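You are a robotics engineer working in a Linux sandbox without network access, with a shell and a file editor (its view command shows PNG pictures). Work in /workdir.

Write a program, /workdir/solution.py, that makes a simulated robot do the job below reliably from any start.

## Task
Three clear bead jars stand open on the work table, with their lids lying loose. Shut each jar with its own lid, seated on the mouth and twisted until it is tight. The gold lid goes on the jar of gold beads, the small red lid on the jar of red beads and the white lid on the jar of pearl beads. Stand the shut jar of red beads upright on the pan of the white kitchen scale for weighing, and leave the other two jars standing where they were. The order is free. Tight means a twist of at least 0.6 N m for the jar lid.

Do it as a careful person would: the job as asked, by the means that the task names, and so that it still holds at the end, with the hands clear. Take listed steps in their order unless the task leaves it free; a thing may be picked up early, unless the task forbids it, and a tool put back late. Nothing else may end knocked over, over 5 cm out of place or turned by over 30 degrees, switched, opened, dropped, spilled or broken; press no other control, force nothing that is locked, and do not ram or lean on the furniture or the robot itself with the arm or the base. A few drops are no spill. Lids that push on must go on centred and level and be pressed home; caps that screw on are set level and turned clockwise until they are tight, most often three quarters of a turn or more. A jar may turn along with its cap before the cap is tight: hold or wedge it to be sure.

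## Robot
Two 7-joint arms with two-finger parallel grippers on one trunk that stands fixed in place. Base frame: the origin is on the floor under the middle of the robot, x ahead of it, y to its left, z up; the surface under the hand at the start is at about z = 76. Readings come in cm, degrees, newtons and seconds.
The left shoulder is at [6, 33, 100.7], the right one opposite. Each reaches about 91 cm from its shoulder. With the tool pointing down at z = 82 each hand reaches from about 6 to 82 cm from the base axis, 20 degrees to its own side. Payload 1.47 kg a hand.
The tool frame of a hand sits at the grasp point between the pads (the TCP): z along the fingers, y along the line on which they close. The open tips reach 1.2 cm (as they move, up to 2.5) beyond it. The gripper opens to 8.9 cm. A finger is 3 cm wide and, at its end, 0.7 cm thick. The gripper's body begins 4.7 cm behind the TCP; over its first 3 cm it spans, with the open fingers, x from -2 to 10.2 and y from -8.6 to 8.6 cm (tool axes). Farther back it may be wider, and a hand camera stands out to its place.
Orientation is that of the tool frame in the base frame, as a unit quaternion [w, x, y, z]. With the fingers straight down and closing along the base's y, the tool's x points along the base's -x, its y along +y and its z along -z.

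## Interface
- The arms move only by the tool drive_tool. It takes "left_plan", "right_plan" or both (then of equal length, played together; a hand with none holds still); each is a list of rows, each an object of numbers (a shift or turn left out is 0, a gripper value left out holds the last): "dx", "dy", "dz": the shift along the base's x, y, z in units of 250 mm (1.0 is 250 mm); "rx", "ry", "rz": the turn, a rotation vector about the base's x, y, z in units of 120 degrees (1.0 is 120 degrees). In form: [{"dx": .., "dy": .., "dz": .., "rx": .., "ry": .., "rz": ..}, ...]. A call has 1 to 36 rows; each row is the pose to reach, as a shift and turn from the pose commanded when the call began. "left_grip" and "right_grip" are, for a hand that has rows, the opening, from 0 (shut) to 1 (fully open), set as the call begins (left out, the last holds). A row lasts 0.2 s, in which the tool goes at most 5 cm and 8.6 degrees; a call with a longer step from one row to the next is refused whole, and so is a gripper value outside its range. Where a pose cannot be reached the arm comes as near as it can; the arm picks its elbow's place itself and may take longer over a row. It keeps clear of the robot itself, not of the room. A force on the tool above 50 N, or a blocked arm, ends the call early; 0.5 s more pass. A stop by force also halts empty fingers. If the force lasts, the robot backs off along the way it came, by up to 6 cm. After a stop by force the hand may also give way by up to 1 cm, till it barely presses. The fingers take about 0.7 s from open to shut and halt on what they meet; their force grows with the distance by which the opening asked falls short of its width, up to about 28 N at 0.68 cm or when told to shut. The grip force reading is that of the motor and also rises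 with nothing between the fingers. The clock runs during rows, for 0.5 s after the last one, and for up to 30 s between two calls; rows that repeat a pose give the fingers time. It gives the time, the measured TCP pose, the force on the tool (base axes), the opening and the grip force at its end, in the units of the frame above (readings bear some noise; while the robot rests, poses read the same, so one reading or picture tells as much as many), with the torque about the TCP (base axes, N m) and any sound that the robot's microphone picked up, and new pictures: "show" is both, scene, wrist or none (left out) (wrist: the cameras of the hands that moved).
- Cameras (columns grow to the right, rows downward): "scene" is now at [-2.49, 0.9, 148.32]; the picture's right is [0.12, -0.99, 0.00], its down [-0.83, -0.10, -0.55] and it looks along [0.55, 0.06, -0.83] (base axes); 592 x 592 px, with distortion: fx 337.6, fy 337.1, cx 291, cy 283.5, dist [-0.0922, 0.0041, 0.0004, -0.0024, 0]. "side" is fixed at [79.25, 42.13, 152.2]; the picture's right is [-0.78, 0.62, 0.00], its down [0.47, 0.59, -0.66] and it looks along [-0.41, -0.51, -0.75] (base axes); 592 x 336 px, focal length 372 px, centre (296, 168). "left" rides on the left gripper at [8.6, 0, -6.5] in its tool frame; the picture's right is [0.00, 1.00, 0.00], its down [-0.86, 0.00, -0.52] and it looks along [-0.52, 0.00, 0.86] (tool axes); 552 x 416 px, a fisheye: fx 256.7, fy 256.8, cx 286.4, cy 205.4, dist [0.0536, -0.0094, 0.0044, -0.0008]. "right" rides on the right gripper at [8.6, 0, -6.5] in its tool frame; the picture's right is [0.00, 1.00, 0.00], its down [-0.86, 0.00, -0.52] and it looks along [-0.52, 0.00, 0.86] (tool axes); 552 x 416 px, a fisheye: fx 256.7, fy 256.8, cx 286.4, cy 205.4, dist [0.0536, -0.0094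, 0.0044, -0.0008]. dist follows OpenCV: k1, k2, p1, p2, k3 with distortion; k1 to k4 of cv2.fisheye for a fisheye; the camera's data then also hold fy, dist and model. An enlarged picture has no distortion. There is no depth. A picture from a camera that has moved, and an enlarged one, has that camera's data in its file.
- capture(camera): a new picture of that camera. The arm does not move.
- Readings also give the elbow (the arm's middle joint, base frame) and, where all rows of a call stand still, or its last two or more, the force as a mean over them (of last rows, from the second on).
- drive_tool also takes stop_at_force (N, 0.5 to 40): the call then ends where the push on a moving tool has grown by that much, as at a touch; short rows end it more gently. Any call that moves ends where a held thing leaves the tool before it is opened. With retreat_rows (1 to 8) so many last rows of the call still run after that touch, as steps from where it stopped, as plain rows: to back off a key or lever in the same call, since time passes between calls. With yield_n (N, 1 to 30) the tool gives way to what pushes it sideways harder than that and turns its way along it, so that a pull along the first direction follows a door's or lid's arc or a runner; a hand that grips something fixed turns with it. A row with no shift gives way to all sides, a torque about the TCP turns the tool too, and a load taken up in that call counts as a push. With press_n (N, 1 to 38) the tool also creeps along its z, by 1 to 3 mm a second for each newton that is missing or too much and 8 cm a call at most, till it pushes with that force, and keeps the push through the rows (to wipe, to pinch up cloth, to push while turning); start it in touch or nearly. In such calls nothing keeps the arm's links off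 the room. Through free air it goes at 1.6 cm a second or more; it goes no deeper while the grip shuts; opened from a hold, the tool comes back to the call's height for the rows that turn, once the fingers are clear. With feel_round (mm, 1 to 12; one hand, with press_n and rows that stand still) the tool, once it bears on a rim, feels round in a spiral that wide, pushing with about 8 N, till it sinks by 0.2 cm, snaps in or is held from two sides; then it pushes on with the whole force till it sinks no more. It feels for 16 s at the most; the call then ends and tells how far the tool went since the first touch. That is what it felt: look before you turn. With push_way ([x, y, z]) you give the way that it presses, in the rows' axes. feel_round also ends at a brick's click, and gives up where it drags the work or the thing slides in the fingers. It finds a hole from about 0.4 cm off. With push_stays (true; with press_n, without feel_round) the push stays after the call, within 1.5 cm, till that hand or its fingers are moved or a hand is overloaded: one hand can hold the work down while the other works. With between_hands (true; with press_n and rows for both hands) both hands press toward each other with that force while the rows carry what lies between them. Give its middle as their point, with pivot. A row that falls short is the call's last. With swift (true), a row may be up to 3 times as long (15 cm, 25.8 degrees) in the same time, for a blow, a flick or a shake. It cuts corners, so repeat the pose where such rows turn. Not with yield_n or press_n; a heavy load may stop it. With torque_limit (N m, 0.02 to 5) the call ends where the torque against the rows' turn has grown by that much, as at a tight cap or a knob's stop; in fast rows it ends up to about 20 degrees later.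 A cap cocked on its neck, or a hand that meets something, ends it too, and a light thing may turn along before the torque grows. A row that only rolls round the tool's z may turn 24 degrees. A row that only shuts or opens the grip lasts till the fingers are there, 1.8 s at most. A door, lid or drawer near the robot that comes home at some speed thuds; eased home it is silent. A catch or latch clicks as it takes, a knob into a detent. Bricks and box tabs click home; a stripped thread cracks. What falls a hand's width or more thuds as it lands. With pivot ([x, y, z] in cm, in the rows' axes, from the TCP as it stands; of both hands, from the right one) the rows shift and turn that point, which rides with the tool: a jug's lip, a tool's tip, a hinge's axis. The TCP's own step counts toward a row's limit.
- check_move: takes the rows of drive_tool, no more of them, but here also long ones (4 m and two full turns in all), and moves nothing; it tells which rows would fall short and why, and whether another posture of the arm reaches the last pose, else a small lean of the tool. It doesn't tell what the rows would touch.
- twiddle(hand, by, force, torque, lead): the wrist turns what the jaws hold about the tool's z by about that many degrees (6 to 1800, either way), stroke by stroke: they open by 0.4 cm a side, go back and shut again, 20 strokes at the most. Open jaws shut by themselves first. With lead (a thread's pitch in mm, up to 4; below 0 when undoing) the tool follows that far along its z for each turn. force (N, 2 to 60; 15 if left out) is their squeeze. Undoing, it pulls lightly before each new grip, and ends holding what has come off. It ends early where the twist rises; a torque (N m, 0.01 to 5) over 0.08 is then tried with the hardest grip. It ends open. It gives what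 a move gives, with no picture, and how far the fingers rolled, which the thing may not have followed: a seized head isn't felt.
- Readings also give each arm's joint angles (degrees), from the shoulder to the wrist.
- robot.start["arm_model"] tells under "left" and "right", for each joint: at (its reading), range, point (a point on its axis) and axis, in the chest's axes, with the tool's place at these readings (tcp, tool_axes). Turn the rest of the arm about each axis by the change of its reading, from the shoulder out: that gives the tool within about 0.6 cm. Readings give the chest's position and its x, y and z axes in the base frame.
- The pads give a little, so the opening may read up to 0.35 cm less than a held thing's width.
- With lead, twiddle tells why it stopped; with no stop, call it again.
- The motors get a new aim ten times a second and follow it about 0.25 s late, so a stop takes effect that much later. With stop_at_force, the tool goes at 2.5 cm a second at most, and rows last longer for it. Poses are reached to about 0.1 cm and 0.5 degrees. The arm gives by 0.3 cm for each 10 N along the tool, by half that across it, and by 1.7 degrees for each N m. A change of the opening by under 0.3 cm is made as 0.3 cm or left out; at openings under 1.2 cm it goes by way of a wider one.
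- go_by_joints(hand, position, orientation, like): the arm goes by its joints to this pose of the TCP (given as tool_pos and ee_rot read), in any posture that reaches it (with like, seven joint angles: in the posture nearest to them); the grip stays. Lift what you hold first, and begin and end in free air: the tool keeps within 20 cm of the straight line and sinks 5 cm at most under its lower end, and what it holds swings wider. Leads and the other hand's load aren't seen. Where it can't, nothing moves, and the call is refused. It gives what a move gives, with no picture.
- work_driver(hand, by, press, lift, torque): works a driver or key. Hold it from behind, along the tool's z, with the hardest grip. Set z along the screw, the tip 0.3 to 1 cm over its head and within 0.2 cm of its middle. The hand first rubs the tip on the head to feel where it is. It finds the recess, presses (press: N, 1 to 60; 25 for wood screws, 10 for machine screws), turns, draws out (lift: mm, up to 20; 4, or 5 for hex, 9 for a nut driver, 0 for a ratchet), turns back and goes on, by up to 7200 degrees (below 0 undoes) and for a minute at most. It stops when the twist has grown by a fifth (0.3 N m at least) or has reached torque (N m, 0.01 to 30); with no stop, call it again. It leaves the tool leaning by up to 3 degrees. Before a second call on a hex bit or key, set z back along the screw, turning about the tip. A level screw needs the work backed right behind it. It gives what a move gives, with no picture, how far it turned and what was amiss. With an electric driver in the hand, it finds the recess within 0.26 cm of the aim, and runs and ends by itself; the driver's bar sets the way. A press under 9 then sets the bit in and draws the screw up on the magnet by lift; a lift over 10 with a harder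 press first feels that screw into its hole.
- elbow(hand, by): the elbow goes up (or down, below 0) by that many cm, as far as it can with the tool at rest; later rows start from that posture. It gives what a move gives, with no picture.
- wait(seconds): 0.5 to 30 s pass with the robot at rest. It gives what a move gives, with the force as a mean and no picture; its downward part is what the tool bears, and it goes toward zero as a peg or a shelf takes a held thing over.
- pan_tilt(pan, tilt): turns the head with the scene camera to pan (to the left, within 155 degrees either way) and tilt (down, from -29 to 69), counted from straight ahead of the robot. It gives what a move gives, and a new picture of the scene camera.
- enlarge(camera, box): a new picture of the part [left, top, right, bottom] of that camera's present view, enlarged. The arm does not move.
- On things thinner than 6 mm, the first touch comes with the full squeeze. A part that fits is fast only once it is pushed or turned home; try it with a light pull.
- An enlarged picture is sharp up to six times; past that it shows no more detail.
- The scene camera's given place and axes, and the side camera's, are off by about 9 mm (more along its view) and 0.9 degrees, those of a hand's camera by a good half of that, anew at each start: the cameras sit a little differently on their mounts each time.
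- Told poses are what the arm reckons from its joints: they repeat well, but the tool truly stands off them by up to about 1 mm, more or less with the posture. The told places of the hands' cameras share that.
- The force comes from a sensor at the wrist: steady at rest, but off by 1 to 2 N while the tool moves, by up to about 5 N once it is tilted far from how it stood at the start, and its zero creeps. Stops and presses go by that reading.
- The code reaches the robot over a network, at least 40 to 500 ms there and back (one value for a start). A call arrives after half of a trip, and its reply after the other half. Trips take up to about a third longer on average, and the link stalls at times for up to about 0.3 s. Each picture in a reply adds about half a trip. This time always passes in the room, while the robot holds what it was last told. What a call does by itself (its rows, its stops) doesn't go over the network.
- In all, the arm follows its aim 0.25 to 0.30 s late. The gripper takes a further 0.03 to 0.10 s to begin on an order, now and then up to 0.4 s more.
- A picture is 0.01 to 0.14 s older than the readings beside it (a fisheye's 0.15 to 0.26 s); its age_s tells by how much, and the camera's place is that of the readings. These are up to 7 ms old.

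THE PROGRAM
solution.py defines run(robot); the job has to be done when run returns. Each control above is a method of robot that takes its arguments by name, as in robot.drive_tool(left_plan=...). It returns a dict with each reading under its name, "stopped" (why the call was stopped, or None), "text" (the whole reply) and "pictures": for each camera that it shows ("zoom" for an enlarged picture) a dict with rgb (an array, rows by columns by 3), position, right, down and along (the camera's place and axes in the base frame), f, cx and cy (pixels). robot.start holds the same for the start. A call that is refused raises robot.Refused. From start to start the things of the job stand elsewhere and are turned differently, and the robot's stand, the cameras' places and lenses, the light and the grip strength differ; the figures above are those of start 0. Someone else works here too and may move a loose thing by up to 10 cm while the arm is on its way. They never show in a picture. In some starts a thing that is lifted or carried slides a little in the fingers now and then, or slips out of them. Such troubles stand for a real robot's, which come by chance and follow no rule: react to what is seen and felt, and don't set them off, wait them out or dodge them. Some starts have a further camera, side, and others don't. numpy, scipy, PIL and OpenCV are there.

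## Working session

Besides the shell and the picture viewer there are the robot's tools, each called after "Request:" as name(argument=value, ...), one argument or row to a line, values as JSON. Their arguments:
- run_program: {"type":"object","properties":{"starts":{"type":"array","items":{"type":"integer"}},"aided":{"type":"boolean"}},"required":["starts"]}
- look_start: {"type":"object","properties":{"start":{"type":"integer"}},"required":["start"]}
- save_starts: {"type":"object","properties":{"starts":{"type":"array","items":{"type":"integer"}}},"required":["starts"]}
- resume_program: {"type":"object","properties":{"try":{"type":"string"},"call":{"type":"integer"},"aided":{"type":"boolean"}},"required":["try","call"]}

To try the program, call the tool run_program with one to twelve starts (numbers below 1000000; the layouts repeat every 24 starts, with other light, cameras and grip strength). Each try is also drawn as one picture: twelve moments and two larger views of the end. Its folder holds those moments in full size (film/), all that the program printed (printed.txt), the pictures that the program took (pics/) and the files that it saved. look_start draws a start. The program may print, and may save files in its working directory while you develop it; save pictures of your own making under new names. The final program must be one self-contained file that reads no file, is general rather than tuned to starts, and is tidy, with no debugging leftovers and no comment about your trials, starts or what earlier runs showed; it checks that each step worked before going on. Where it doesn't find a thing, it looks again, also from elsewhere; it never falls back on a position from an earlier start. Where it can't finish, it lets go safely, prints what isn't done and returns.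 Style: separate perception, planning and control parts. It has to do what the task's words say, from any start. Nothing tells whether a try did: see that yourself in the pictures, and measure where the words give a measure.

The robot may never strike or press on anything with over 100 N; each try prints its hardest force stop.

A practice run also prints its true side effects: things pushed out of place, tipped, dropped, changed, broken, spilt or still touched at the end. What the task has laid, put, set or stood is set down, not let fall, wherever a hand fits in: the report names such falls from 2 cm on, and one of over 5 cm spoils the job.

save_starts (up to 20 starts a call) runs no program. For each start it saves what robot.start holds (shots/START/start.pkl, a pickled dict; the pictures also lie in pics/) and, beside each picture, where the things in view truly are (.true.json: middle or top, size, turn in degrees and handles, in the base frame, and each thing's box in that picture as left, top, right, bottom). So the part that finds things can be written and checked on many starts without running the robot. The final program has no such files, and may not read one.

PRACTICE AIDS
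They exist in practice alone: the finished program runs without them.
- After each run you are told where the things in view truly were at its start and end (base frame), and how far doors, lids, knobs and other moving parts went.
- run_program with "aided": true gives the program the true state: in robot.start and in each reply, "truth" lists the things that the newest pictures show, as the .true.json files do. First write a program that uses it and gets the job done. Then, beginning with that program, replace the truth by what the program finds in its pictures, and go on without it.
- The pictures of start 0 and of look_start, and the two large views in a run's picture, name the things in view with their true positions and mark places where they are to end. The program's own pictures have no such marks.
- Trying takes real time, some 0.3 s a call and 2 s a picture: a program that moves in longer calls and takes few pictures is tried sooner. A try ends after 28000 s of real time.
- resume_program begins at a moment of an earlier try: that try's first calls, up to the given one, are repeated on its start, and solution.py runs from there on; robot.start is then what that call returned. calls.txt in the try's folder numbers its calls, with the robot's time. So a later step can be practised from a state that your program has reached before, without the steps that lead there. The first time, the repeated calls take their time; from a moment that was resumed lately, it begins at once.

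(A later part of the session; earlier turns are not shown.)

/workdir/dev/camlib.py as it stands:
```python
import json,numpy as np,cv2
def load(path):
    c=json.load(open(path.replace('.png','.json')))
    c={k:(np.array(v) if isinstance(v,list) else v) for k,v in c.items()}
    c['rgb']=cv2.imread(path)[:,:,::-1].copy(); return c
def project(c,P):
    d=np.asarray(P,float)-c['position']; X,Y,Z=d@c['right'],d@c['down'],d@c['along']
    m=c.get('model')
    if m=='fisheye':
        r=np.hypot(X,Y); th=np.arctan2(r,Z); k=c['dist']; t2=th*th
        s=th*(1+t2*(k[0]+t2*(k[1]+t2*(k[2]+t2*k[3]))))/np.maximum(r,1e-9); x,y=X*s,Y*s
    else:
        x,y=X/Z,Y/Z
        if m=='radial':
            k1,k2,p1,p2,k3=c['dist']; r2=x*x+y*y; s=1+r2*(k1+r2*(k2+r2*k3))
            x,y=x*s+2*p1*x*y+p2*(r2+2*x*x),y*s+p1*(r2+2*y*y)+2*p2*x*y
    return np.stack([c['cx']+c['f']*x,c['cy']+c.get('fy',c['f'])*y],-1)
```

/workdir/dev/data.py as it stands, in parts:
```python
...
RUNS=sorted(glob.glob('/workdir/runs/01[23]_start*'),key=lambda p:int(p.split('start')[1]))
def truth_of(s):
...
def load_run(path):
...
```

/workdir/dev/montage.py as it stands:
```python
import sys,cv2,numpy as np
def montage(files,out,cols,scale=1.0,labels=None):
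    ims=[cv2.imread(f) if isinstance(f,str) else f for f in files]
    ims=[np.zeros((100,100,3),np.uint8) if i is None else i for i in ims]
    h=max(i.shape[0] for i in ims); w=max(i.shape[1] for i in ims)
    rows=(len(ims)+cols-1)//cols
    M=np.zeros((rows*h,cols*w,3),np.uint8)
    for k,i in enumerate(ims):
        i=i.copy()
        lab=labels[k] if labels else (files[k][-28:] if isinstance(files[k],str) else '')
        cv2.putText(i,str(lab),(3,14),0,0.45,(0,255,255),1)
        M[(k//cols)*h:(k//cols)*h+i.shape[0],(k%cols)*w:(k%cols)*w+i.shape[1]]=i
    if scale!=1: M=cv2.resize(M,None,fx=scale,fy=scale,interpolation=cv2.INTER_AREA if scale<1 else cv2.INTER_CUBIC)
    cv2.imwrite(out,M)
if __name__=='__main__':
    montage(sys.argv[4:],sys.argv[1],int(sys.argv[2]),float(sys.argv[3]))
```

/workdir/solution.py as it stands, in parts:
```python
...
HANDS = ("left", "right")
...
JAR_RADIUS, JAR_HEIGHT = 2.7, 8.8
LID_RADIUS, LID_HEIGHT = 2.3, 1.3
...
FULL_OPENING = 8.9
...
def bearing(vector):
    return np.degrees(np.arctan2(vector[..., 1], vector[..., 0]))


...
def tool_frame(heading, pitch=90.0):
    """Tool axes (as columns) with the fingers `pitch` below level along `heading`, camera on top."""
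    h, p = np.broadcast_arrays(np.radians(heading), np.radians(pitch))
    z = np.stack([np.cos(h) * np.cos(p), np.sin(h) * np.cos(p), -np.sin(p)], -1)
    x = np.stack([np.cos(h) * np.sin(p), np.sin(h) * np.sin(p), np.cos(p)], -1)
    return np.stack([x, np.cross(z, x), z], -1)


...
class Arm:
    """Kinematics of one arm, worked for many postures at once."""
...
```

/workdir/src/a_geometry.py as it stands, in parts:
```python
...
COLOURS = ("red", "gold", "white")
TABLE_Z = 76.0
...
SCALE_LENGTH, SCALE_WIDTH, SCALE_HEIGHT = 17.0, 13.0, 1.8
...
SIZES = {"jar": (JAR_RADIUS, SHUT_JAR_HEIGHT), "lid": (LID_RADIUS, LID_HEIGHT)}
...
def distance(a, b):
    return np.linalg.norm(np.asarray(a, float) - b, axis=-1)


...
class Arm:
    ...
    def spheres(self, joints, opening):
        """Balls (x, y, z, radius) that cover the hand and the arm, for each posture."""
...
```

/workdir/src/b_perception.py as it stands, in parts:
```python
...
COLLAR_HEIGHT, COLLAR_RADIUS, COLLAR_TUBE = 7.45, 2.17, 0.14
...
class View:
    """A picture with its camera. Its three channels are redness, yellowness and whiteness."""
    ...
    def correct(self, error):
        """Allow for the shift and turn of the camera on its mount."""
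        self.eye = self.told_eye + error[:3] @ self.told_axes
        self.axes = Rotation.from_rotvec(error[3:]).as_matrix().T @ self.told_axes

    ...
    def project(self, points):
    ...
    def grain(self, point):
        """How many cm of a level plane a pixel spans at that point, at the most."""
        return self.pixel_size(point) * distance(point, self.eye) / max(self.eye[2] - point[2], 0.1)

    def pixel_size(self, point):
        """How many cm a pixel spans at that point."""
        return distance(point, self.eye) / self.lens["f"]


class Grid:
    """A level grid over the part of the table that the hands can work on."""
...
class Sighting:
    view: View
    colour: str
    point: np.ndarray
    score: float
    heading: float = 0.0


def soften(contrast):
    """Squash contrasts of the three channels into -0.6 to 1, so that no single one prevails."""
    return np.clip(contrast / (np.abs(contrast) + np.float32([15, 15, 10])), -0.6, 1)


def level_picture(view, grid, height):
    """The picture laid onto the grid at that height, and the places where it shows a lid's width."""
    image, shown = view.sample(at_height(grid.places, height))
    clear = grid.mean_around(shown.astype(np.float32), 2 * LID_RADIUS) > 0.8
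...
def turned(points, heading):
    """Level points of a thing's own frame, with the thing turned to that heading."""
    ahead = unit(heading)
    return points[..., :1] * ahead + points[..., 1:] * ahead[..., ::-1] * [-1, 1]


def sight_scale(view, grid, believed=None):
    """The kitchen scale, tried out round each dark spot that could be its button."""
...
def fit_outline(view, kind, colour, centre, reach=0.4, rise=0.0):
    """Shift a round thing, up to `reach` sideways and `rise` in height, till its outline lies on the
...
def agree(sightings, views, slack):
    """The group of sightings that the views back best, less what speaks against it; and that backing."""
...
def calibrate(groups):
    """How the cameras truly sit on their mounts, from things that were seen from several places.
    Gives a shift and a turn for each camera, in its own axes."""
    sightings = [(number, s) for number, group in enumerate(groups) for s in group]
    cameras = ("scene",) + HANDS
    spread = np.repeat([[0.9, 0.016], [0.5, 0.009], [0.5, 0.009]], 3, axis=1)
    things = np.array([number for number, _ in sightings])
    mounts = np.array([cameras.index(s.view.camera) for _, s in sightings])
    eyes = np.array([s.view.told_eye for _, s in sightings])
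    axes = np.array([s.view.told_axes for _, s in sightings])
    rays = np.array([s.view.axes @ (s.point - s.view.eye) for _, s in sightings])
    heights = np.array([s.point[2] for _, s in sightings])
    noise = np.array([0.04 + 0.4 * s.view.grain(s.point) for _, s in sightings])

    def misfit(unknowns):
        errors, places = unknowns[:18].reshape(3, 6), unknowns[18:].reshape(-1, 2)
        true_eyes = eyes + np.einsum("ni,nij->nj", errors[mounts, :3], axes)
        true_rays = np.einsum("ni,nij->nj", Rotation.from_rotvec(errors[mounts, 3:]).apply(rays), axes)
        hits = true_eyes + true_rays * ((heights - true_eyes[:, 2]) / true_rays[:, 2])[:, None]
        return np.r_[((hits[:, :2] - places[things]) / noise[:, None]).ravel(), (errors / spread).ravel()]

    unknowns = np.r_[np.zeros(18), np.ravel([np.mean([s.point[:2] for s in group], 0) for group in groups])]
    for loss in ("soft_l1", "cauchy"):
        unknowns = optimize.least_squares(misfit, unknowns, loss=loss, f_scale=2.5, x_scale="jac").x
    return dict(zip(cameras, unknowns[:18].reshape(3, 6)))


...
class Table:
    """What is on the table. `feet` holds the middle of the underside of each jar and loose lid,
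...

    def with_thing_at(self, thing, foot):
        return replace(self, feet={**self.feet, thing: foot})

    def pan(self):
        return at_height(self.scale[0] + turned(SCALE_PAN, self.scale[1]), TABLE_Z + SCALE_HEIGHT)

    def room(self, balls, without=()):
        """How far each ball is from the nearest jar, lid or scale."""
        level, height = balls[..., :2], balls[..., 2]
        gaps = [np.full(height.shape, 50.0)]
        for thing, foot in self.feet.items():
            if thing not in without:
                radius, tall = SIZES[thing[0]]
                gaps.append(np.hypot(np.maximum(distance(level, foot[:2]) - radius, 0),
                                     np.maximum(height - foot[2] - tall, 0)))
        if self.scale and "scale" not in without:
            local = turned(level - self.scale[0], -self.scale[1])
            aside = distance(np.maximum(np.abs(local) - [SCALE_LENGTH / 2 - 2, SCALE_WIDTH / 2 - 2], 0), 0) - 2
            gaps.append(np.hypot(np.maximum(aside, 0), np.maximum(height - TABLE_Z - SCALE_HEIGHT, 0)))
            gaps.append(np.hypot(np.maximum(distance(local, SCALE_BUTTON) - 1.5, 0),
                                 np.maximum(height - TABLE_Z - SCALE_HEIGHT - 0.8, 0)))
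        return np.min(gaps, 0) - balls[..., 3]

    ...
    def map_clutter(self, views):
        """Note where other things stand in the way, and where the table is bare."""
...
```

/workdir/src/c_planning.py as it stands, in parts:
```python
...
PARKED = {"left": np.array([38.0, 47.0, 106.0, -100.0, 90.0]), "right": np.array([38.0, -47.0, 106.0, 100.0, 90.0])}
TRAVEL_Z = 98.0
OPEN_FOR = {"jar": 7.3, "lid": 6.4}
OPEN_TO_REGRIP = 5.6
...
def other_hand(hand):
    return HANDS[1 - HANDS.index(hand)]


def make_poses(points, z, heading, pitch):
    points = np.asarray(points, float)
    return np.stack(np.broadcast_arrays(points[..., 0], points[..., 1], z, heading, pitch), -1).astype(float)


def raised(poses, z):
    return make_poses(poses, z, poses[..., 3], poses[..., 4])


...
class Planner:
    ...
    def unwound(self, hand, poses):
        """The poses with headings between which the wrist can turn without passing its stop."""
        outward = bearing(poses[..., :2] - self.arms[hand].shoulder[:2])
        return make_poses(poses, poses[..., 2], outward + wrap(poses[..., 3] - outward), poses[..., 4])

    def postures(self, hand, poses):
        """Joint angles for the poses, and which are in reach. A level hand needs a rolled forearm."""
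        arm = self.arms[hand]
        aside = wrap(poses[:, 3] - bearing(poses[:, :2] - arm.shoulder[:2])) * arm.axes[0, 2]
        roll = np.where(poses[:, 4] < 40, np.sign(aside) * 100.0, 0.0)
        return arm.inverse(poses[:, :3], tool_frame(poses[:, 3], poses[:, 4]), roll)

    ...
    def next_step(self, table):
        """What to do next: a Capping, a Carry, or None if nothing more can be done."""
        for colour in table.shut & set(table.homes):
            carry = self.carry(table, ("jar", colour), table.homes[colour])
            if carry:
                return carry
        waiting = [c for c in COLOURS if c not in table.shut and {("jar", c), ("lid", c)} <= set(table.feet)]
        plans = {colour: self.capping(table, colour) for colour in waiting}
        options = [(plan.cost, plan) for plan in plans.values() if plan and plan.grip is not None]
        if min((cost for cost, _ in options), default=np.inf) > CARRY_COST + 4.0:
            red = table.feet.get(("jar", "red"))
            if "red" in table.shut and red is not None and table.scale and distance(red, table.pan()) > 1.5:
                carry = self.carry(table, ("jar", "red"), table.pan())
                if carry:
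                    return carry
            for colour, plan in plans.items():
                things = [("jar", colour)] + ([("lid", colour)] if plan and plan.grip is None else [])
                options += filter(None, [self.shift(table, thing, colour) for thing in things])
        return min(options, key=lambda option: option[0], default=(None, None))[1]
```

```bash
cd /workdir && cut -c1-330 runs/009_start2/printed.txt | head -50; ls runs/006_start2/pics runs/008_start2/pics; python3 dev/montage.py /tmp/m.png 2 1 runs/008_start2/pics/031_right.png runs/008_start2/pics/032_zoom.png
```

```text
feel3 0.12 0 from [ 0.14 -0.02  0.02] to [ 0.06  0.12 -0.65] dt 3.8 [-0.13, 0.15, -0.65] [0.1, -0.2, 0.4] [58.25, 8.05, 80.42] stopped in row 2 (left hand): it sank and bears again, or is held from two sides; the commanded pose
feel3 0.12 130 from [ 0.02  0.12 -0.91] to [-0.11  0.16 -0.9 ] dt 17.3 [-0.12, 0.06, 0.0] [0.9, -1.2, 6.2] [58.11, 8.09, 80.42] 
feel3 0.12 250 from [ 0.05 -0.15 -0.24] to [ 0.04  0.22 -0.87] dt 6.2 [-0.06, 0.42, -0.63] [0.2, -0.5, 0.1] [58.22, 8.12, 80.41] stopped in row 2 (left hand): it sank and bears again, or is held from two sides; the commanded pose
feel3 0.2 60 from [ 0.12  0.18 -0.24] to [ 0.    0.35 -0.87] dt 6.1 [-0.14, 0.21, -0.64] [0.6, -0.8, 0.2] [58.17, 8.2, 80.42] stopped in row 2 (left hand): it sank and bears again, or is held from two sides; the commanded pose
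feel3 0.2 180 from [-0.18  0.   -0.21] to [ 0.03  0.39 -0.86] dt 6.9 [0.16, 0.43, -0.64] [-0.2, 0.0, -0.2] [58.2, 8.21, 80.43] stopped in row 2 (left hand): it sank and bears again, or is held from two sides; the commanded pose
feel3 0.2 300 from [ 0.15 -0.16 -0.2 ] to [-0.28 -0.07 -0.2 ] dt 17.4 [-0.43, 0.13, 0.0] [0.7, -2.0, 6.4] [58.2, 8.23, 80.44] 
feel3 0.27 100 from [ 0.02  0.27 -0.89] to [-0.15  0.34 -0.89] dt 17.3 [-0.14, 0.09, 0.0] [0.3, -0.9, 6.7] [58.11, 8.2, 80.4] 
feel3 0.27 220 from [-0.18 -0.22 -0.23] to [-0.02  0.1  -0.92] dt 11.7 [0.13, 0.33, -0.68] [1.1, 0.8, 0.5] [58.2, 8.09, 80.35] stopped in row 2 (left hand): it sank and bears again, or is held from two sides; the commanded pose
spiral4 0.12 0 from [ 0.23  0.   -0.22] to [ 0.06 -0.1  -0.58] dt 11.0 2 [-0.4, 1.3, 0.5] [58.3, 7.96, 80.34] 
spiral4 0.12 130 from [-0.05  0.15 -0.82] to [ 0.1  -0.02 -0.9 ] dt 19.1 4 [-2.6, 0.4, 3.8] [58.24, 7.99, 80.34] 
spiral4 0.12 250 from [-0.06 -0.21 -0.25] to [-0.12 -0.08 -0.9 ] dt 16.5 3 [2.4, 4.2, 3.5] [58.12, 7.93, 80.3] 
spiral4 0.2 60 from [ 0.15  0.15 -0.26] to [ 0.23  0.   -0.92] dt 19.4 4 [-6.3, -1.3, 3.6] [58.37, 8.03, 80.31] 
spiral4 0.2 180 from [-0.18  0.02 -0.27] to [-0.17  0.16 -0.91] dt 5.5 1 [3.4, -0.5, 2.3] [58.05, 8.15, 80.28] 
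spiral4 0.2 300 from [ 0.1  -0.16 -0.25] to [ 0.16 -0.31 -0.25] dt 19.1 4 [-4.3, -0.4, 3.6] [58.38, 7.96, 80.27] 
spiral4 0.27 100 from [-0.05  0.24 -0.26] to [-0.05  0.15 -0.9 ] dt 11.0 2 [0.5, 0.0, 3.9] [58.14, 8.09, 80.27] 
spiral4 0.27 220 from [-0.27 -0.15 -0.22] to [-0.19 -0.01 -0.92] dt 16.5 3 [3.4, 3.9, 4.2] [58.06, 7.96, 80.23] 
spiral8 0.12 0 from [ 0.12 -0.02 -0.28] to [ 0.4  -0.2  -0.26] dt 19.1 4 [-4.7, -0.1, 8.0] [58.23, 7.96, 80.23] 
spiral8 0.12 130 from [-0.02  0.07 -0.89] to [ 0.1  -0.03 -0.92] dt 19.1 4 [-5.0, 1.2, 7.1] [58.28, 7.93, 80.21] 
spiral8 0.12 250 from [-0.02 -0.18 -0.26] to [ 0.13 -0.27 -0.29] dt 19.2 4 [-5.9, 1.1, 7.3] [58.27, 7.94, 80.23] 
spiral8 0.2 60 from [ 0.12  0.11 -0.24] to [ 0.33 -0.11 -0.26] dt 19.2 4 [-3.8, -0.8, 7.6] [58.21, 8.02, 80.21] 
spiral8 0.2 180 from [-0.17 -0.08 -0.25] to [-0.1   0.03 -0.92] dt 16.5 3 [1.9, 2.8, 7.4] [58.11, 8.02, 80.22] 
spiral8 0.2 300 from [ 0.14 -0.16 -0.27] to [ 0.42 -0.33 -0.25] dt 19.2 4 [-4.0, 0.1, 7.5] [58.27, 7.96, 80.2] 
spiral8 0.27 100 from [-0.01  0.14 -0.26] to [-0.01  0.1  -0.92] dt 5.5 1 [-2.3, -1.1, 8.8] [58.19, 8.03, 80.19] 
spiral8 0.27 220 from [-0.23 -0.2  -0.27] to [ 0.04 -0.29 -0.27] dt 19.2 4 [-5.2, 2.1, 7.4] [58.32, 7.91, 80.2] 
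[]
runs/006_start2/pics:
000_left.json
000_left.png
000_right.json
000_right.png
000_scene.json
000_scene.png
000_side.json
000_side.png
011_right.json
011_right.png
012_right.json
012_right.png
013_right.json
013_right.png
015_left.json
015_left.png
026_left.json
026_left.png
027_left.json
027_left.png
030_right.json
030_right.png
033_right.json
033_right.png
039_right.json
039_right.png
046_right.json
046_right.png
052_right.json
052_right.png
059_right.json
059_right.png
065_right.json
065_right.png
071_right.json
071_right.png

runs/008_start2/pics:
029_left.json
029_left.png
031_right.json
031_right.png
032_zoom.json
032_zoom.png
263_right.json
263_right.png
```

View /tmp/m.png

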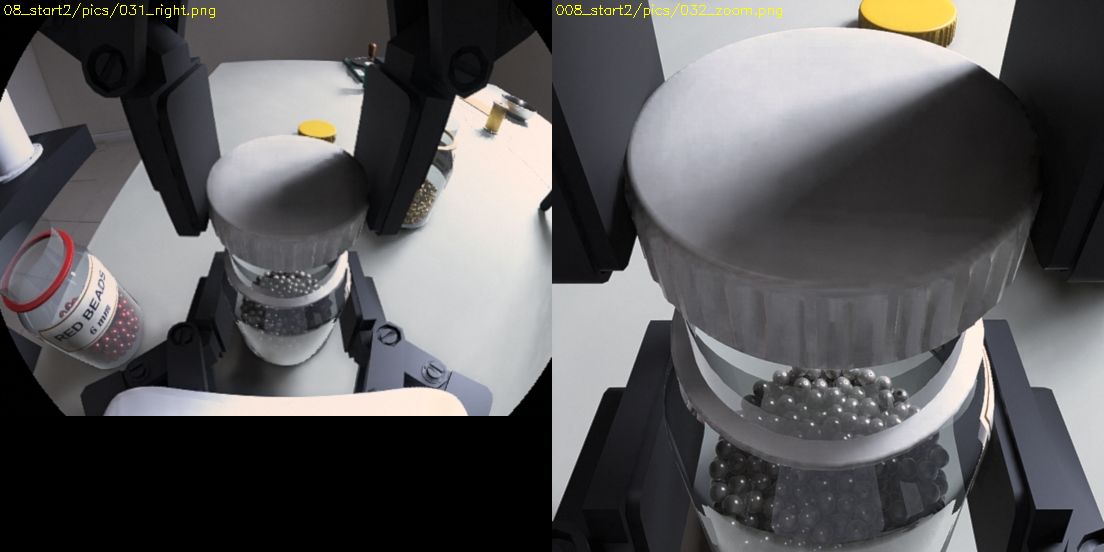

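```bash
cd /workdir && python3 - <<'EOF'
import re
p='src/b_perception.py'; s=open(p).read()
s=s.replace('''    score: float
    heading: float = 0.0

''','''    score: float
    heading: float = 0.0

    def at(self, height):
        """Where the line of sight passes that height."""
        eye = self.view.eye
        return eye + (self.point - eye) * (height - eye[2]) / (self.point[2] - eye[2])

    def doubt(self):
        return 0.04 + 0.4 * self.view.grain(self.point)

''')
s=s.replace("noise = np.array([0.04 + 0.4 * s.view.grain(s.point) for _, s in sightings])","noise = np.array([s.doubt() for _, s in sightings])")
s=s.replace('''    def with_thing_at(self, thing, foot):''','''    def things(self):
        return [(kind, colour) for colour in COLOURS for kind in SIZES if kind == "jar" or colour not in self.shut]

    def mark(self, thing):
        """What a thing is told by, and how high that is over its foot."""
        if thing[0] == "jar" and thing[1] not in self.shut:
            return "collar", COLLAR_HEIGHT
        return "lid", SIZES[thing[0]][1]

    def on_scale(self, place):
        if not self.scale:
            return False
        return (np.abs(turned(place[:2] - self.scale[0], -self.scale[1])) < [SCALE_LENGTH / 2, SCALE_WIDTH / 2]).all()

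    def with_thing_at(self, thing, foot):''')
s+='''

ROUGH_SLACK, FINE_SLACK = {"scene": 4.0, "left": 1.0, "right": 1.0}, {"scene": 0.6, "left": 0.5, "right": 0.5}


def mean_point(group):
    return np.average([s.point for s in group], 0, [s.doubt() ** -2 for s in group])


def sight_things(table, views, slack):
    """The sightings of each jar and loose lid that the views show. The place where a thing is
    believed to be is favoured, and no spot in a picture counts for two things."""
    grid, seen, groups = Grid(0.2), {}, {}
    for thing in table.things():
        kind, height = table.mark(thing)
        if height not in seen:
            sight = sight_collars if kind == "collar" else sight_lids
            seen[height] = [s for view in views for s in sight(view, grid, TABLE_Z + height)]
            for s in seen[height]:
                if table.on_scale(s.at(s.point[2] + SCALE_HEIGHT)):
                    s.point = s.at(s.point[2] + SCALE_HEIGHT)
        taken = [mean_point(group) for group in groups.values()]
        sightings = [s for s in seen[height] if s.colour == thing[1] and s.view.grain(s.point) < 0.3
                     and all(distance(s.at(point[2]), point) > 1.5 for point in taken)]
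        for s in sightings:
            if thing in table.feet and distance(s.point[:2], table.feet[thing][:2]) < 1.2:
                s.score += 0.15
        group, backing = agree(sightings, views, slack)
        if backing > 0.2:
            groups[thing] = [replace(s, point=fit_outline(s.view, kind, thing[1], s.point)[0]) for s in group]
    return groups


def find_things(table, views):
    """The foot of each jar and loose lid that the views show."""
    return {thing: mean_point(group) - [0, 0, table.mark(thing)[1]]
            for thing, group in sight_things(table, views, FINE_SLACK).items()}


def find_scale(table, views):
    """Middle and heading of the scale, or None."""
    group, _ = agree([s for view in views for s in sight_scale(view, Grid(0.2), table.scale)], [], FINE_SLACK) 
    return None


def find_mounts(table, views):
    """Calibrate the cameras on the things that they show, and correct the views."""
    mounts = {}
    for slack in (ROUGH_SLACK, FINE_SLACK):
        groups = list(sight_things(table, views, slack).values())
        if groups:
            mounts = calibrate(groups)
            for view in views:
                view.correct(mounts[view.camera])
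    return mounts


def find_near(view, table, thing, reach=1.5):
    """The foot of a thing from one close picture, if it is about where it is believed to be; else None."""
    kind, height = table.mark(thing)
    believed = table.feet[thing] + [0, 0, height]
    grid = Grid(0.1, believed[:2] - 6.0, believed[:2] + 6.0)
    sightings = (sight_collars if kind == "collar" else sight_lids)(view, grid, believed[2])
    near = [s for s in sightings if s.colour == thing[1] and distance(s.point, believed) < reach]
    if not near:
        return None
    return fit_outline(view, kind, thing[1], max(near, key=lambda s: s.score).point)[0] - [0, 0, height]
'''
s=s.replace('''    group, _ = agree([s for view in views for s in sight_scale(view, Grid(0.2), table.scale)], [], FINE_SLACK) 
    return None
''','''    sightings = [s for view in views for s in sight_scale(view, Grid(0.2), table.scale)]
    group, _ = agree(sightings, views, FINE_SLACK)
    return (mean_point(group)[:2], max(group, key=lambda s: s.score).heading) if group else None
''')
open(p,'w').write(s)
EOF
cat > dev/t_find.py <<'EOF'
exec(open('/workdir/dev/data.py').read())
for path in RUNS:
    s,views,arms,L=load_run(path); T,S=truth_of(s); t=time.time()
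    table=Table(); find_mounts(table,views); t1=time.time()
    table.scale=find_scale(table,views); t2=time.time(); F=find_things(table,views); t3=time.time()
    table.feet=F
    G=find_things(table,views[:2])
    print(s,'err',np.array([distance(F[k][:2],T[k]) if k in F else -1 for k in table.things()]),'scene',np.array([distance(G[k][:2],T[k]) if k in G else -1 for k in table.things()]),'scale',table.scale[0]-S,'%.1f'%table.scale[1],find_scale(table,views[:2]) is not None,'t %.1f %.1f %.1f'%(t1-t,t2-t1,t3-t2),flush=True)
EOF
python3 dev/t_find.py; cat dev/t_scale.py | head -30
```

```text
0 err [0.12 0.25 0.09 0.05 0.17 0.13] scene [0.13 0.26 0.11 0.04 0.16 0.08] scale [0.   0.33] 0.4 True t 8.6 0.5 4.1
1 err [0.03 0.1  0.03 0.05 0.05 0.05] scene [0.03 0.14 0.05 0.04 0.06 0.02] scale [-0.05  0.1 ] 0.8 True t 9.1 0.5 4.5
2 err [0.02 0.08 0.05 0.03 0.06 0.02] scene [0.02 0.06 0.08 0.03 0.07 0.05] scale [-0.05 -0.01] 1.7 True t 8.7 0.5 4.5
3 err [0.15 0.08 0.24 0.14 0.2  0.13] scene [0.15 0.14 0.21 0.16 0.2  0.09] scale [0.  0.1] -0.0 True t 9.8 0.5 4.8
4 err [0.1  0.15 0.1  0.09 0.06 0.04] scene [0.1  0.15 0.09 0.1  0.11 0.01] scale [-0.21  0.05] 0.4 True t 9.7 0.5 4.7
5 err [0.12 0.2  0.1  0.12 0.14 0.06] scene [0.12 0.19 0.12 0.13 0.16 0.01] scale [-0.14 -0.09] 0.0 True t 9.7 0.5 4.9
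7 err [0.09 0.11 0.01 0.04 0.07 0.07] scene [0.08 0.14 0.01 0.05 0.1  0.05] scale [-0.05  0.18] 0.4 True t 9.5 0.5 4.2
8 err [0.12 0.22 0.12 0.14 0.12 0.1 ] scene [0.12 0.21 0.13 0.14 0.11 0.12] scale [-0.27 -0.05] 0.4 True t 9.4 0.5 4.6
9 err [0.17 0.24 0.08 0.15 0.06 0.13] scene [0.15 0.27 0.11 0.15 0.05 0.14] scale [-0.2  -0.07] 0.8 True t 8.9 0.5 4.3
10 err [0.06 0.07 0.02 0.04 0.04 0.05] scene [ 0.06  0.09  0.04 -1.    0.02  0.07] scale [-0.12  0.05] 0.0 True t 8.7 0.5 4.2
11 err [0.28 0.3  0.16 0.17 0.22 0.22] scene [0.27 0.26 0.17 0.2  0.27 0.19] scale [-0.06 -0.27] 0.8 True t 8.2 0.4 4.0
13 err [0.21 0.18 0.04 0.24 0.18 0.06] scene [0.2  0.19 0.05 0.22 0.09 0.1 ] scale [0.05 0.15] 0.0 True t 8.2 0.4 4.3
16 err [0.04 0.06 0.22 0.22 0.05 0.11] scene [0.03 0.05 0.25 0.19 0.03 0.14] scale [-0.01  0.09] 2.5 True t 8.3 0.4 4.1
19 err [0.11 0.17 0.11 0.09 0.09 0.11] scene [0.1  0.21 0.1  0.13 0.08 0.11] scale [-0.09  0.1 ] 2.0 True t 8.3 0.5 4.1
20 err [0.04 0.09 0.11 0.04 0.1  0.1 ] scene [0.05 0.11 0.12 0.06 0.13 0.06] scale [0.01 0.2 ] 2.0 True t 8.5 0.5 4.1
22 err [0.12 0.1  0.08 0.11 0.07 0.1 ] scene [0.1  0.12 0.09 0.12 0.05 0.12] scale [-0.07  0.05] 2.0 True t 8.3 0.4 4.1
exec(open('/workdir/dev/data.py').read())
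CAL=pickle.load(open('/tmp/cal.pkl','rb')); ims=[];lab=[]; g=Grid(0.2); g1=Grid(1.0); H=np.arange(76.,106)
for path in RUNS:
    s,views,arms,L=load_run(path); T,S=truth_of(s); out=[]; t=time.time()
    for v in views:
        v.correct(CAL[s][v.camera])
        for x in sight_scale(v,g)[:2]:
            e=distance(x.point[:2],S); out.append('%s%.2f'%('' if e<1 else '!!',x.score))
    t1=time.time(); ex=np.zeros(g1.shape+(len(H),),bool)
    for k,p in T.items(): ex[distance(g1.places,p)<(4.2 if k[0]=='jar' else 3.8),:(12 if k[0]=='jar' else 5)]=True
    ex[(np.abs(g1.places-S)<[10,8]).all(2),:5]=True
    occ=carve_clutter(views,g1,H,ex)
    print(s,' '.join(out),'%.1f %.1f'%(t1-t,time.time()-t1))
    top=np.where(occ.any(2),len(H)-1-np.argmax(occ[:,:,::-1],2),-1)
    im=cv2.applyColorMap(np.uint8(np.clip(top*8+20,0,255)),cv2.COLORMAP_JET); im[top<0]=255; im[top==0]=200
    im=cv2.resize(im[::-1,::-1],None,fx=3.5,fy=3.5,interpolation=cv2.INTER_NEAREST)
    for k,p in T.items(): cv2.circle(im,(int((58.5-p[1])*3.5),int((100.5-p[0])*3.5)),14 if k[0]=='jar' else 11,(0,0,0),1)
    ims.append(im); lab.append(s)
montage(ims,'/tmp/m1.png',4,1.0,labels=lab)
```

```bash
cd /workdir && cat > src/d_control.py <<'EOF'


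# ======================================================================================
# Control
# ======================================================================================

LOOKOUTS = (((48, 16, 100, -175), (60, 8, 100, -50), (58, 22, 100, 95)),
            ((40, 8, 102, -90), (52, 36, 100, -120), (44, 28, 104, 130), (62, 14, 102, 20)))
TIGHT_TWIST, ENOUGH_TWIST = 0.8, 0.66
THREAD_PITCH = 0.3


class Setback(Exception):
    """A step hasn't worked out. `blame` names the way of going about it that should be shunned."""

    def __init__(self, message, blame=None):
        super().__init__(message)
        self.blame = blame


class Rig:
    """The robot's controls in terms of poses. It keeps the newest readings and each hand's aim."""

    def __init__(self, robot, planner):
        self.robot, self.planner, self.readings = robot, planner, robot.start
        self.aims = {hand: self.placement(hand) for hand in HANDS}
        self.mounts, self.zooms = {}, []

    def read(self, hand, name):
        return np.array(self.readings[f"{hand}_{name}"], float)

    def placement(self, hand):
        return self.read(hand, "tool_pos"), Rotation.from_quat(np.roll(self.read(hand, "ee_rot"), -1)).as_matrix()

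    def as_pose(self, hand, position, frame):
        pitch = np.degrees(np.arctan2(-frame[2, 2], frame[2, 0]))
        return self.planner.unwound(hand, np.r_[position, bearing(frame[:, 1]) + 90, pitch])

    def pose(self, hand):
        return self.as_pose(hand, *self.placement(hand))

    def aim(self, hand):
        return self.as_pose(hand, *self.aims[hand])

    def balls(self, hand):
        return self.planner.arms[hand].spheres(self.read(hand, "joint angles"), self.read(hand, "grip_width"))[0]

    def call(self, control, **arguments):
        try:
            reply = getattr(self.robot, control)(**arguments)
        except self.robot.Refused as refusal:
            raise Setback(f"{control} was refused: {refusal}") from refusal
        if "left_tool_pos" in reply:
            self.readings = reply
        return reply

    def travel(self, hand, pose):
        """Go by the joints, through free air."""
        frame = tool_frame(pose[3], pose[4])
        reply = self.call("go_by_joints", hand=hand, position=pose[:3].tolist(),
                          orientation=np.roll(Rotation.from_matrix(frame).as_quat(), 1).tolist(),
                          like=self.planner.postures(hand, pose[None])[0][0].tolist())
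        self.aims[hand] = self.placement(hand) if reply["stopped"] else (pose[:3], frame)
        if distance(self.read(hand, "tool_pos"), pose[:3]) > 1.0:
            raise Setback(f"the {hand} hand didn't get through: {reply['stopped']}")

    def drive(self, hand, poses, **options):
        """One call of drive_tool with a row for each pose. Gives why it stopped, if it did."""
        position, frame = self.aims[hand]
        frames = tool_frame(poses[:, 3], poses[:, 4])
        turns = np.degrees(Rotation.from_matrix(frames @ frame.T).as_rotvec())
        rows = [dict(zip(("dx", "dy", "dz", "rx", "ry", "rz"), row))
                for row in np.c_[(poses[:, :3] - position) / 25, turns / 120].tolist()]
        stopped = self.call("drive_tool", **{f"{hand}_plan": rows}, **options)["stopped"]
        astray = stopped or "press_n" in options or distance(self.read(hand, "tool_pos"), poses[-1, :3]) > 0.6
        self.aims[hand] = self.placement(hand) if astray else (poses[-1, :3], frames[-1])
        return stopped

    def glide(self, hand, poses, step=1.5, turn=6.0, rest=0, **options):
        """Pass through the poses in rows of at most that many cm and degrees. Gives why it stopped, if it did."""
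        way = self.planner.unwound(hand, np.vstack([self.aim(hand), poses]))
        legs = np.maximum(distance(way[1:, :3], way[:-1, :3]) / step, distance(way[1:, 3:], way[:-1, 3:]) / turn)
        clock = np.r_[0.0, np.cumsum(legs + 1e-6)]
        ticks = np.r_[np.linspace(0, clock[-1], int(np.ceil(clock[-1])) + 1)[1:], [clock[-1]] * rest]
        rows = np.stack([np.interp(ticks, clock, column) for column in way.T], 1)
        for part in np.array_split(rows, (len(rows) + 35) // 36):
            stopped = self.drive(hand, part, **options)
            if stopped:
                return stopped
        return None

    def move(self, hand, poses, **options):
        """A glide that has to get to its end."""
        stopped = self.glide(hand, poses, **options)
        if stopped or distance(self.read(hand, "tool_pos"), np.atleast_2d(poses)[-1, :3]) > 0.6:
            raise Setback(f"the {hand} hand didn't get through: {stopped}")

    def grip(self, hand, opening):
        """Open or shut the fingers. Gives their width."""
        self.drive(hand, self.aim(hand)[None], **{f"{hand}_grip": opening / FULL_OPENING})
        return self.read(hand, "grip_width")

    def holds(self, hand, kind):
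        return abs(self.read(hand, "grip_width") - 2 * SIZES[kind][0]) < 0.35 and self.read(hand, "finger_force") > 8

    def view(self, camera, box=None):
        """A new picture of that camera, or of a part of what it sees."""
        if box is None:
            picture = self.call("capture", camera=camera)["pictures"][camera]
        else:
            picture = self.call("enlarge", camera=camera, box=box)["pictures"]["zoom"]
        return self.as_view(picture, camera)

    def as_view(self, picture, camera):
        view = View(picture, camera, np.concatenate([self.balls(hand) for hand in HANDS]))
        view.correct(self.mounts.get(camera, np.zeros(6)))
        return view

    def scene_views(self):
        """The left and the right half of the work area, enlarged from the head's camera."""
        if not self.zooms:
            view = self.as_view(self.call("pan_tilt", pan=0, tilt=46)["pictures"]["scene"], "scene")
            for middle in view.project(np.array([[57.0, 20.0, 80.0], [57.0, -20.0, 80.0]])):
                self.zooms.append([int(v) for v in np.r_[middle - 0.31 * view.lens["f"], middle + 0.31 * view.lens["f"]]])
        return [self.view("scene", box) for box in self.zooms]

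    def lookout_views(self, lookouts):
        """Pictures of each hand's camera from these places, mirrored for the right hand."""
        views = []
        for hand, side in zip(HANDS, (1, -1)):
            for x, y, z, heading in lookouts:
                self.travel(hand, np.array([x, side * y, z, side * heading, 90.0]))
                self.call("wait", seconds=0.5)
                views.append(self.view(hand))
            self.travel(hand, PARKED[hand])
        return views


class Screwing:
    """Set a lid, which `hand` holds over a jar, on its mouth and turn it tight."""

    def __init__(self, rig, plan, lid_below):
        self.rig, self.hand, self.holder, self.colour = rig, plan.hand, other_hand(plan.hand), plan.colour
        self.first, self.last = plan.stroke
        self.lid_below = lid_below
        self.axis, self.seat_z, self.turned = None, None, 0.0

    def seat(self, collar):
        """Centre the lid by the holding hand's camera and lower it till it sinks over the neck."""
        rig, hand = self.rig, self.hand
        rim_z = collar[2] - COLLAR_HEIGHT + JAR_HEIGHT + LID_HEIGHT + self.lid_below
        held_at = rig.read(self.holder, "tool_pos")
        for _ in range(5):
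            rig.move(hand, raised(rig.aim(hand), rim_z + 0.4), step=0.8, rest=1, stop_at_force=6)
            pose = rig.pose(hand)
            top, fit = fit_outline(rig.view(self.holder), "lid in the air", self.colour,
                                   pose[:3] - [0, 0, self.lid_below], reach=0.7)
            miss = collar + rig.read(self.holder, "tool_pos") - held_at - top
            centred = make_poses(pose[:2] + miss[:2], rim_z + 0.3, *rig.aim(hand)[3:])
            rig.move(hand, centred)
            rig.glide(hand, raised(centred, rim_z - 1.2), step=0.25, stop_at_force=3)
            if rig.pose(hand)[2] > rim_z - 0.4:
                rig.drive(hand, np.tile(rig.aim(hand), (2, 1)), press_n=6, feel_round=3)
            if not rig.holds(hand, "lid"):
                raise Setback("the lid has left the fingers")
            if rig.pose(hand)[2] < rim_z - 0.4:
                self.axis, self.seat_z = rig.pose(hand)[:2], rig.pose(hand)[2]
                return
        raise Setback("the lid doesn't go over the jar's neck")

    def pose_at(self, heading, push=0.0):
        """The hand's pose at that heading, as deep as the thread has drawn the lid by now."""
        return make_poses(self.axis, self.seat_z - THREAD_PITCH * min(self.turned, 290) / 360 - push, heading, 90.0)

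    def turn_to(self, heading, push, **options):
        start = self.rig.pose(self.hand)[3]
        deeper = THREAD_PITCH * (start - heading) / 360
        stopped = self.rig.glide(self.hand, self.pose_at(heading, push + deeper), **options)
        self.turned += start - self.rig.pose(self.hand)[3]
        return stopped

    def twist(self):
        return self.rig.read(self.hand, "wrist_torque")[2]

    def regrip(self):
        """Let go of the lid, turn back and take it again. Gives the twist that the empty hand reads."""
        self.rig.grip(self.hand, OPEN_TO_REGRIP)
        self.rig.move(self.hand, self.pose_at(self.first, -0.05), turn=8.0)
        idle = self.twist()
        self.rig.grip(self.hand, 0.0)
        if not self.rig.holds(self.hand, "lid"):
            raise Setback("the lid isn't between the fingers")
        return idle

    def run_down(self):
        """Turn the lid clockwise in strokes till it begins to bind."""
        self.rig.move(self.hand, self.pose_at(self.rig.aim(self.hand)[3], 0.12))
        while not self.turn_to(self.last, 0.08, turn=5.0, torque_limit=0.25):
            if self.turned > 600:
                raise Setback("the thread doesn't take")
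            self.regrip()

    def tighten(self):
        """Inch the lid on till the twist is well over what is asked, or the grip can give no more."""
        best, strained = 0.0, 0.0
        for _ in range(3):
            idle, twist = self.regrip(), 0.0
            while self.rig.aim(self.hand)[3] > self.last + 1.0:
                step = np.clip((TIGHT_TWIST - twist) / 0.06, 2.0, 6.0)
                self.turn_to(self.rig.aim(self.hand)[3] - step, 0.0, turn=3.0, rest=1)
                twist = self.twist() - idle
                best, strained = max(best, twist), strained + step * (twist > 0.55)
                if best >= TIGHT_TWIST or strained > 16.0 and best >= ENOUGH_TWIST:
                    return best
        raise Setback(f"the twist stays at {best:.2f} N m")
EOF
cat > src/e_job.py <<'EOF'


# ======================================================================================
# The job
# ======================================================================================

class Job:
    MOST_STEPS = 24

    def __init__(self, robot):
        chest = np.array(robot.start["chest position"], float)
        self.planner = Planner({hand: Arm(robot.start["arm_model"][hand], chest) for hand in HANDS})
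        self.rig = Rig(robot, self.planner)
        self.table = Table()
        self.wary = True

    def undone(self):
        table = self.table
        parts = [f"the {colour} lid isn't screwed on" for colour in COLOURS if colour not in table.shut]
        parts += [f"the jar for the {colour} lid isn't back in its place" for colour in table.homes]
        if not table.red_is_on_pan():
            parts.append("the jar of red beads isn't on the scale")
        return parts

    def survey(self, thorough=False):
        """Find everything on the table, from further lookouts if something is missing."""
        rig, table = self.rig, self.table
        before, views = table.feet, rig.scene_views()
        for lookouts in LOOKOUTS:
            views += rig.lookout_views(lookouts)
            rig.mounts = rig.mounts or find_mounts(table, views)
            table.scale = find_scale(table, views)
            table.feet = find_things(table, views)
            if table.scale and len(table.feet) == len(table.things()) and not thorough:
                break
        table.map_clutter(views)
        self.wary = any(distance(foot, before.get(thing, 0.0)) > 1.0 for thing, foot in table.feet.items())

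    def look_closely(self, hand, thing):
        """Where the thing under that hand is exactly. Neither it nor anything else may have been moved."""
        table, view = self.table, self.rig.view(hand)
        foot = find_near(view, table, thing)
        if foot is None:
            raise Setback(f"the {thing[1]} {thing[0]} isn't where it was")
        views = self.rig.scene_views()
        for other, place in find_things(table, views).items():
            if self.wary and other != thing and distance(place, table.feet.get(other, place)) > 2.0:
                raise Setback(f"the {other[1]} {other[0]} has been moved")
        return foot

    def take(self, hand, thing, grip):
        """Come down on a thing from above and shut the fingers on it. Gives the pose at which they hold it."""
        rig, kind = self.rig, thing[0]
        try:
            rig.travel(hand, raised(grip, TRAVEL_Z))
            rig.move(hand, raised(grip, grip[2] + (11.5 if kind == "lid" else 8.7)), rest=1,
                     **{f"{hand}_grip": OPEN_FOR[kind] / FULL_OPENING})
            foot = self.look_closely(hand, thing)
            grip = grip + np.r_[foot - self.table.feet[thing], 0, 0]
            self.table.feet[thing] = foot
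            rig.move(hand, [raised(grip, rig.aim(hand)[2] - 1.0), grip], step=0.5, stop_at_force=7)
            rig.grip(hand, 0.0)
            if not rig.holds(hand, kind):
                raise Setback(f"the fingers haven't got the {thing[1]} {kind}")
        except Setback as setback:
            setback.blame = (thing, hand, grip[3])
            raise
        return grip

    def bring(self, hand, thing, route):
        """Lift what the hand holds and take it along the route."""
        rig = self.rig
        rig.move(hand, raised(rig.aim(hand), route[0, 2]), step=1.0)
        rig.move(hand, route[1:], step=1.4, turn=5.0)
        if not rig.holds(hand, thing[0]):
            raise Setback(f"the {thing[1]} {thing[0]} has left the fingers")

    def set_down(self, hand, pose):
        """Lower what the hand holds till it bears, which should be at about that pose."""
        rig = self.rig
        rig.move(hand, raised(pose, rig.aim(hand)[2]))
        if not rig.glide(hand, raised(pose, pose[2] - 0.8), step=0.35, stop_at_force=4):
            raise Setback("nothing bears what the hand sets down")

    def withdraw(self, hand, opening):
        """Let go, rise straight up and park the hand."""
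        rig = self.rig
        if distance(rig.read(hand, "tool_pos"), PARKED[hand][:3]) < 2.0:
            return
        if abs(rig.read(hand, "grip_width") - opening) > 0.3:
            rig.grip(hand, opening)
        rig.glide(hand, raised(rig.aim(hand), max(TRAVEL_Z, rig.aim(hand)[2])), step=2.0)
        rig.travel(hand, PARKED[hand])

    def carry(self, plan):
        rig, table, hand, thing = self.rig, self.table, plan.hand, plan.thing
        try:
            grip = self.take(hand, thing, plan.grip)
            start = table.feet[thing]
            if thing[0] == "jar" and thing[1] != "red":
                table.homes.setdefault(thing[1], start)
            self.bring(hand, thing, plan.route)
            self.set_down(hand, grip + np.r_[plan.goal - start, 0, 0])
            table.feet[thing] = plan.goal
            rig.grip(hand, OPEN_FOR[thing[0]])
            rig.move(hand, raised(rig.aim(hand), rig.aim(hand)[2] + (11.5 if thing[0] == "lid" else 8.7)), rest=1)
            table.feet[thing] = self.look_closely(hand, thing)
            if thing[0] == "jar" and distance(table.feet[thing], table.homes.get(thing[1], 0.0)) < 1.5:
                del table.homes[thing[1]]
        finally:
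            self.withdraw(hand, OPEN_FOR[thing[0]])

    def cap(self, plan):
        rig, table, hand, holder = self.rig, self.table, plan.hand, other_hand(plan.hand)
        jar, lid = ("jar", plan.colour), ("lid", plan.colour)
        try:
            self.take(holder, jar, plan.hold)
            collar, _ = fit_outline(rig.view(holder), "collar", plan.colour, table.feet[jar] + [0, 0, COLLAR_HEIGHT])
            try:
                grip = self.take(hand, lid, plan.grip)
                route = np.vstack([plan.route[:-1], make_poses(collar, *plan.route[-1, 2:])])
                self.bring(hand, lid, route)
                screwing = Screwing(rig, plan, grip[2] - table.feet[lid][2] - LID_HEIGHT)
                screwing.seat(collar)
                screwing.run_down()
                twist = screwing.tighten()
                rig.grip(hand, OPEN_TO_REGRIP)
                rig.move(hand, screwing.pose_at(np.mean(plan.stroke), -0.05))
            finally:
                self.withdraw(hand, OPEN_TO_REGRIP)
            print(f"The {plan.colour} lid is on: turned {screwing.turned:.0f} degrees, to {twist:.2f} N m.")
            table.shut.add(plan.colour)
            del table.feet[lid]
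        finally:
            self.withdraw(holder, OPEN_FOR["jar"])

    def work(self):
        for hand in HANDS:
            self.rig.travel(hand, PARKED[hand])
            self.rig.grip(hand, OPEN_FOR["jar"])
        self.survey()
        stuck = False
        for _ in range(self.MOST_STEPS):
            if not self.undone():
                return
            step = self.planner.next_step(self.table)
            if step is None:
                if stuck:
                    return
                self.survey(thorough=True)
            else:
                try:
                    (self.cap if isinstance(step, Capping) else self.carry)(step)
                    self.wary = True
                except Setback as setback:
                    print(f"Looking again, as {setback}.")
                    self.survey()
                    if setback.blame and not self.wary:
                        self.planner.setbacks.append(setback.blame)
            stuck = step is None


def run(robot):
    job = Job(robot)
    try:
        job.work()
    except Setback as setback:
        print(f"Giving up, as {setback}.")
    undone = job.undone()
    print("Not done: " + "; ".join(undone) + "." if undone else "All three jars are shut, and the red one is on the scale.")
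EOF
python3 - <<'EOF'
p='/workdir/src/b_perception.py'; s=open(p).read()
s=s.replace('''    def room(self, balls, without=()):''','''    def red_is_on_pan(self):
        return bool(self.scale) and distance(self.feet.get(("jar", "red"), 0.0), self.pan()) < 1.5

    def room(self, balls, without=()):''')
open(p,'w').write(s)
p='/workdir/src/c_planning.py'; s=open(p).read()
s=s.replace('''            red = table.feet.get(("jar", "red"))
            if "red" in table.shut and red is not None and table.scale and distance(red, table.pan()) > 1.5:''','''            if "red" in table.shut and ("jar", "red") in table.feet and table.scale and not table.red_is_on_pan():''')
s=s.replace("for colour in table.shut & set(table.homes):\n            carry = self.carry(table, (\"jar\", colour), table.homes[colour])","for colour in table.shut & set(table.homes):\n            carry = (\"jar\", colour) in table.feet and self.carry(table, (\"jar\", colour), table.homes[colour])")
open(p,'w').write(s)
EOF
cat > dev/hook.py <<'EOF'


# ---- practice logging (not part of the final program) ----
import json as _json, time as _time
_LOG = open("trace.txt", "w")
def _say(*a):
    print(*a, file=_LOG, flush=True)
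def _truth(reply):
    return [(t["name"].split()[0], *t["centre"], t.get("yaw"), t.get("tilt")) for t in reply.get("truth") or []
            if "centre" in t and ("jar" in t["name"] or t["name"] == "kitchen scale")]
_call = Rig.call
_N = [0]
def _logged(self, control, **a):
    _N[0] += 1
    try:
        r = _call(self, control, **a)
    except Setback as e:
        _say(_N[0], control, "REFUSED", e); raise
    h = a.get("hand") or ("left" if "left_plan" in a else "right" if "right_plan" in a else None)
    if h:
        o = other_hand(h)
        opts = {k: (round(v, 2) if isinstance(v, float) else v) for k, v in a.items() if not isinstance(v, (list, str))}
        snd = [l for l in r["text"].split("\n") if "sound" in l.lower() or "hear" in l.lower()]
        _say(_N[0], "t%.1f" % r["t"], control[:5], h[0], len(a.get(h + "_plan", [])), opts, self.pose(h).round(2), "F", r[h + "_wrist_force"], "T", r[h + "_wrist_torque"],
             "w", r[h + "_grip_width"], r[h + "_finger_force"], "q", np.round(r[h + "_joint angles"]).astype(int), "| o", r[o + "_tool_pos"], r[o + "_wrist_force"], (r["stopped"] or "")[:110], snd or "")
    else:
        _say(_N[0], control, a.get("camera", ""), _truth(r) if a.get("camera") != "scene" else "")
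    return r
Rig.call = _logged
def _wrap(owner, name, show):
    inner = owner[name] if isinstance(owner, dict) else getattr(owner, name)
    def outer(*a, **k):
        t = _time.process_time(); r = inner(*a, **k); text = show(r, *a, **k)
        if text: _say("  #", name, text, "[%.1fs]" % (_time.process_time() - t))
        return r
    owner.__setitem__(name, outer) if isinstance(owner, dict) else setattr(owner, name, outer)
np.set_printoptions(suppress=True, precision=2, linewidth=250)
_G = globals()
_wrap(_G, "find_things", lambda r, *a: " ".join("%s%s%s" % (k[0][0], k[1][0], v) for k, v in r.items()))
_wrap(_G, "find_scale", lambda r, *a: str(r))
_wrap(_G, "find_mounts", lambda r, *a: _json.dumps({k: v.round(5).tolist() for k, v in r.items()}))
_wrap(_G, "find_near", lambda r, v, t, th, **k: "%s %s believed %s" % (th, r, t.feet[th]))
_wrap(_G, "fit_outline", lambda r, v, kind, c, centre, **k: "%s %s %s from %s" % (kind, r[0], round(r[1], 2), centre) if v.pixel_size(r[0]) < 0.05 else "")
def _plan(p, *a):
    if isinstance(p, Carry):
        return "CARRY %s %s grip %s goal %s cost %.1f lift %.1f" % (p.thing, p.hand, p.grip, p.goal, p.cost, p.route[0, 2] - p.grip[2])
    return "CAP %s %s hold %s stroke %s grip %s cost %.1f lift %.1f" % (p.colour, p.hand, p.hold, np.round(p.stroke), p.grip, p.cost, p.route[0, 2] - p.grip[2]) if p else "NONE"
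_wrap(Planner, "next_step", _plan)
EOF
cat > dev/build.sh <<'EOF'
#!/bin/sh
cd /workdir
if [ "$1" = final ]; then cat src/*.py > solution.py; else cat src/*.py dev/hook.py > solution.py; fi
python3 -m pyflakes solution.py 2>/dev/null | head; python3 -c "import ast;ast.parse(open('/workdir/solution.py').read())"
EOF
chmod +x dev/build.sh; dev/build.sh; wc -l solution.py; cat runs/013_start4/calls.txt | head -8
```

```text
1359 solution.py
1 2.8 s go_by_joints
2 5.4 s go_by_joints
3 6.4 s drive_tool
4 7.7 s pan_tilt
5 7.9 s enlarge
6 8.1 s enlarge
7 10.6 s go_by_joints
8 11.8 s wait
```

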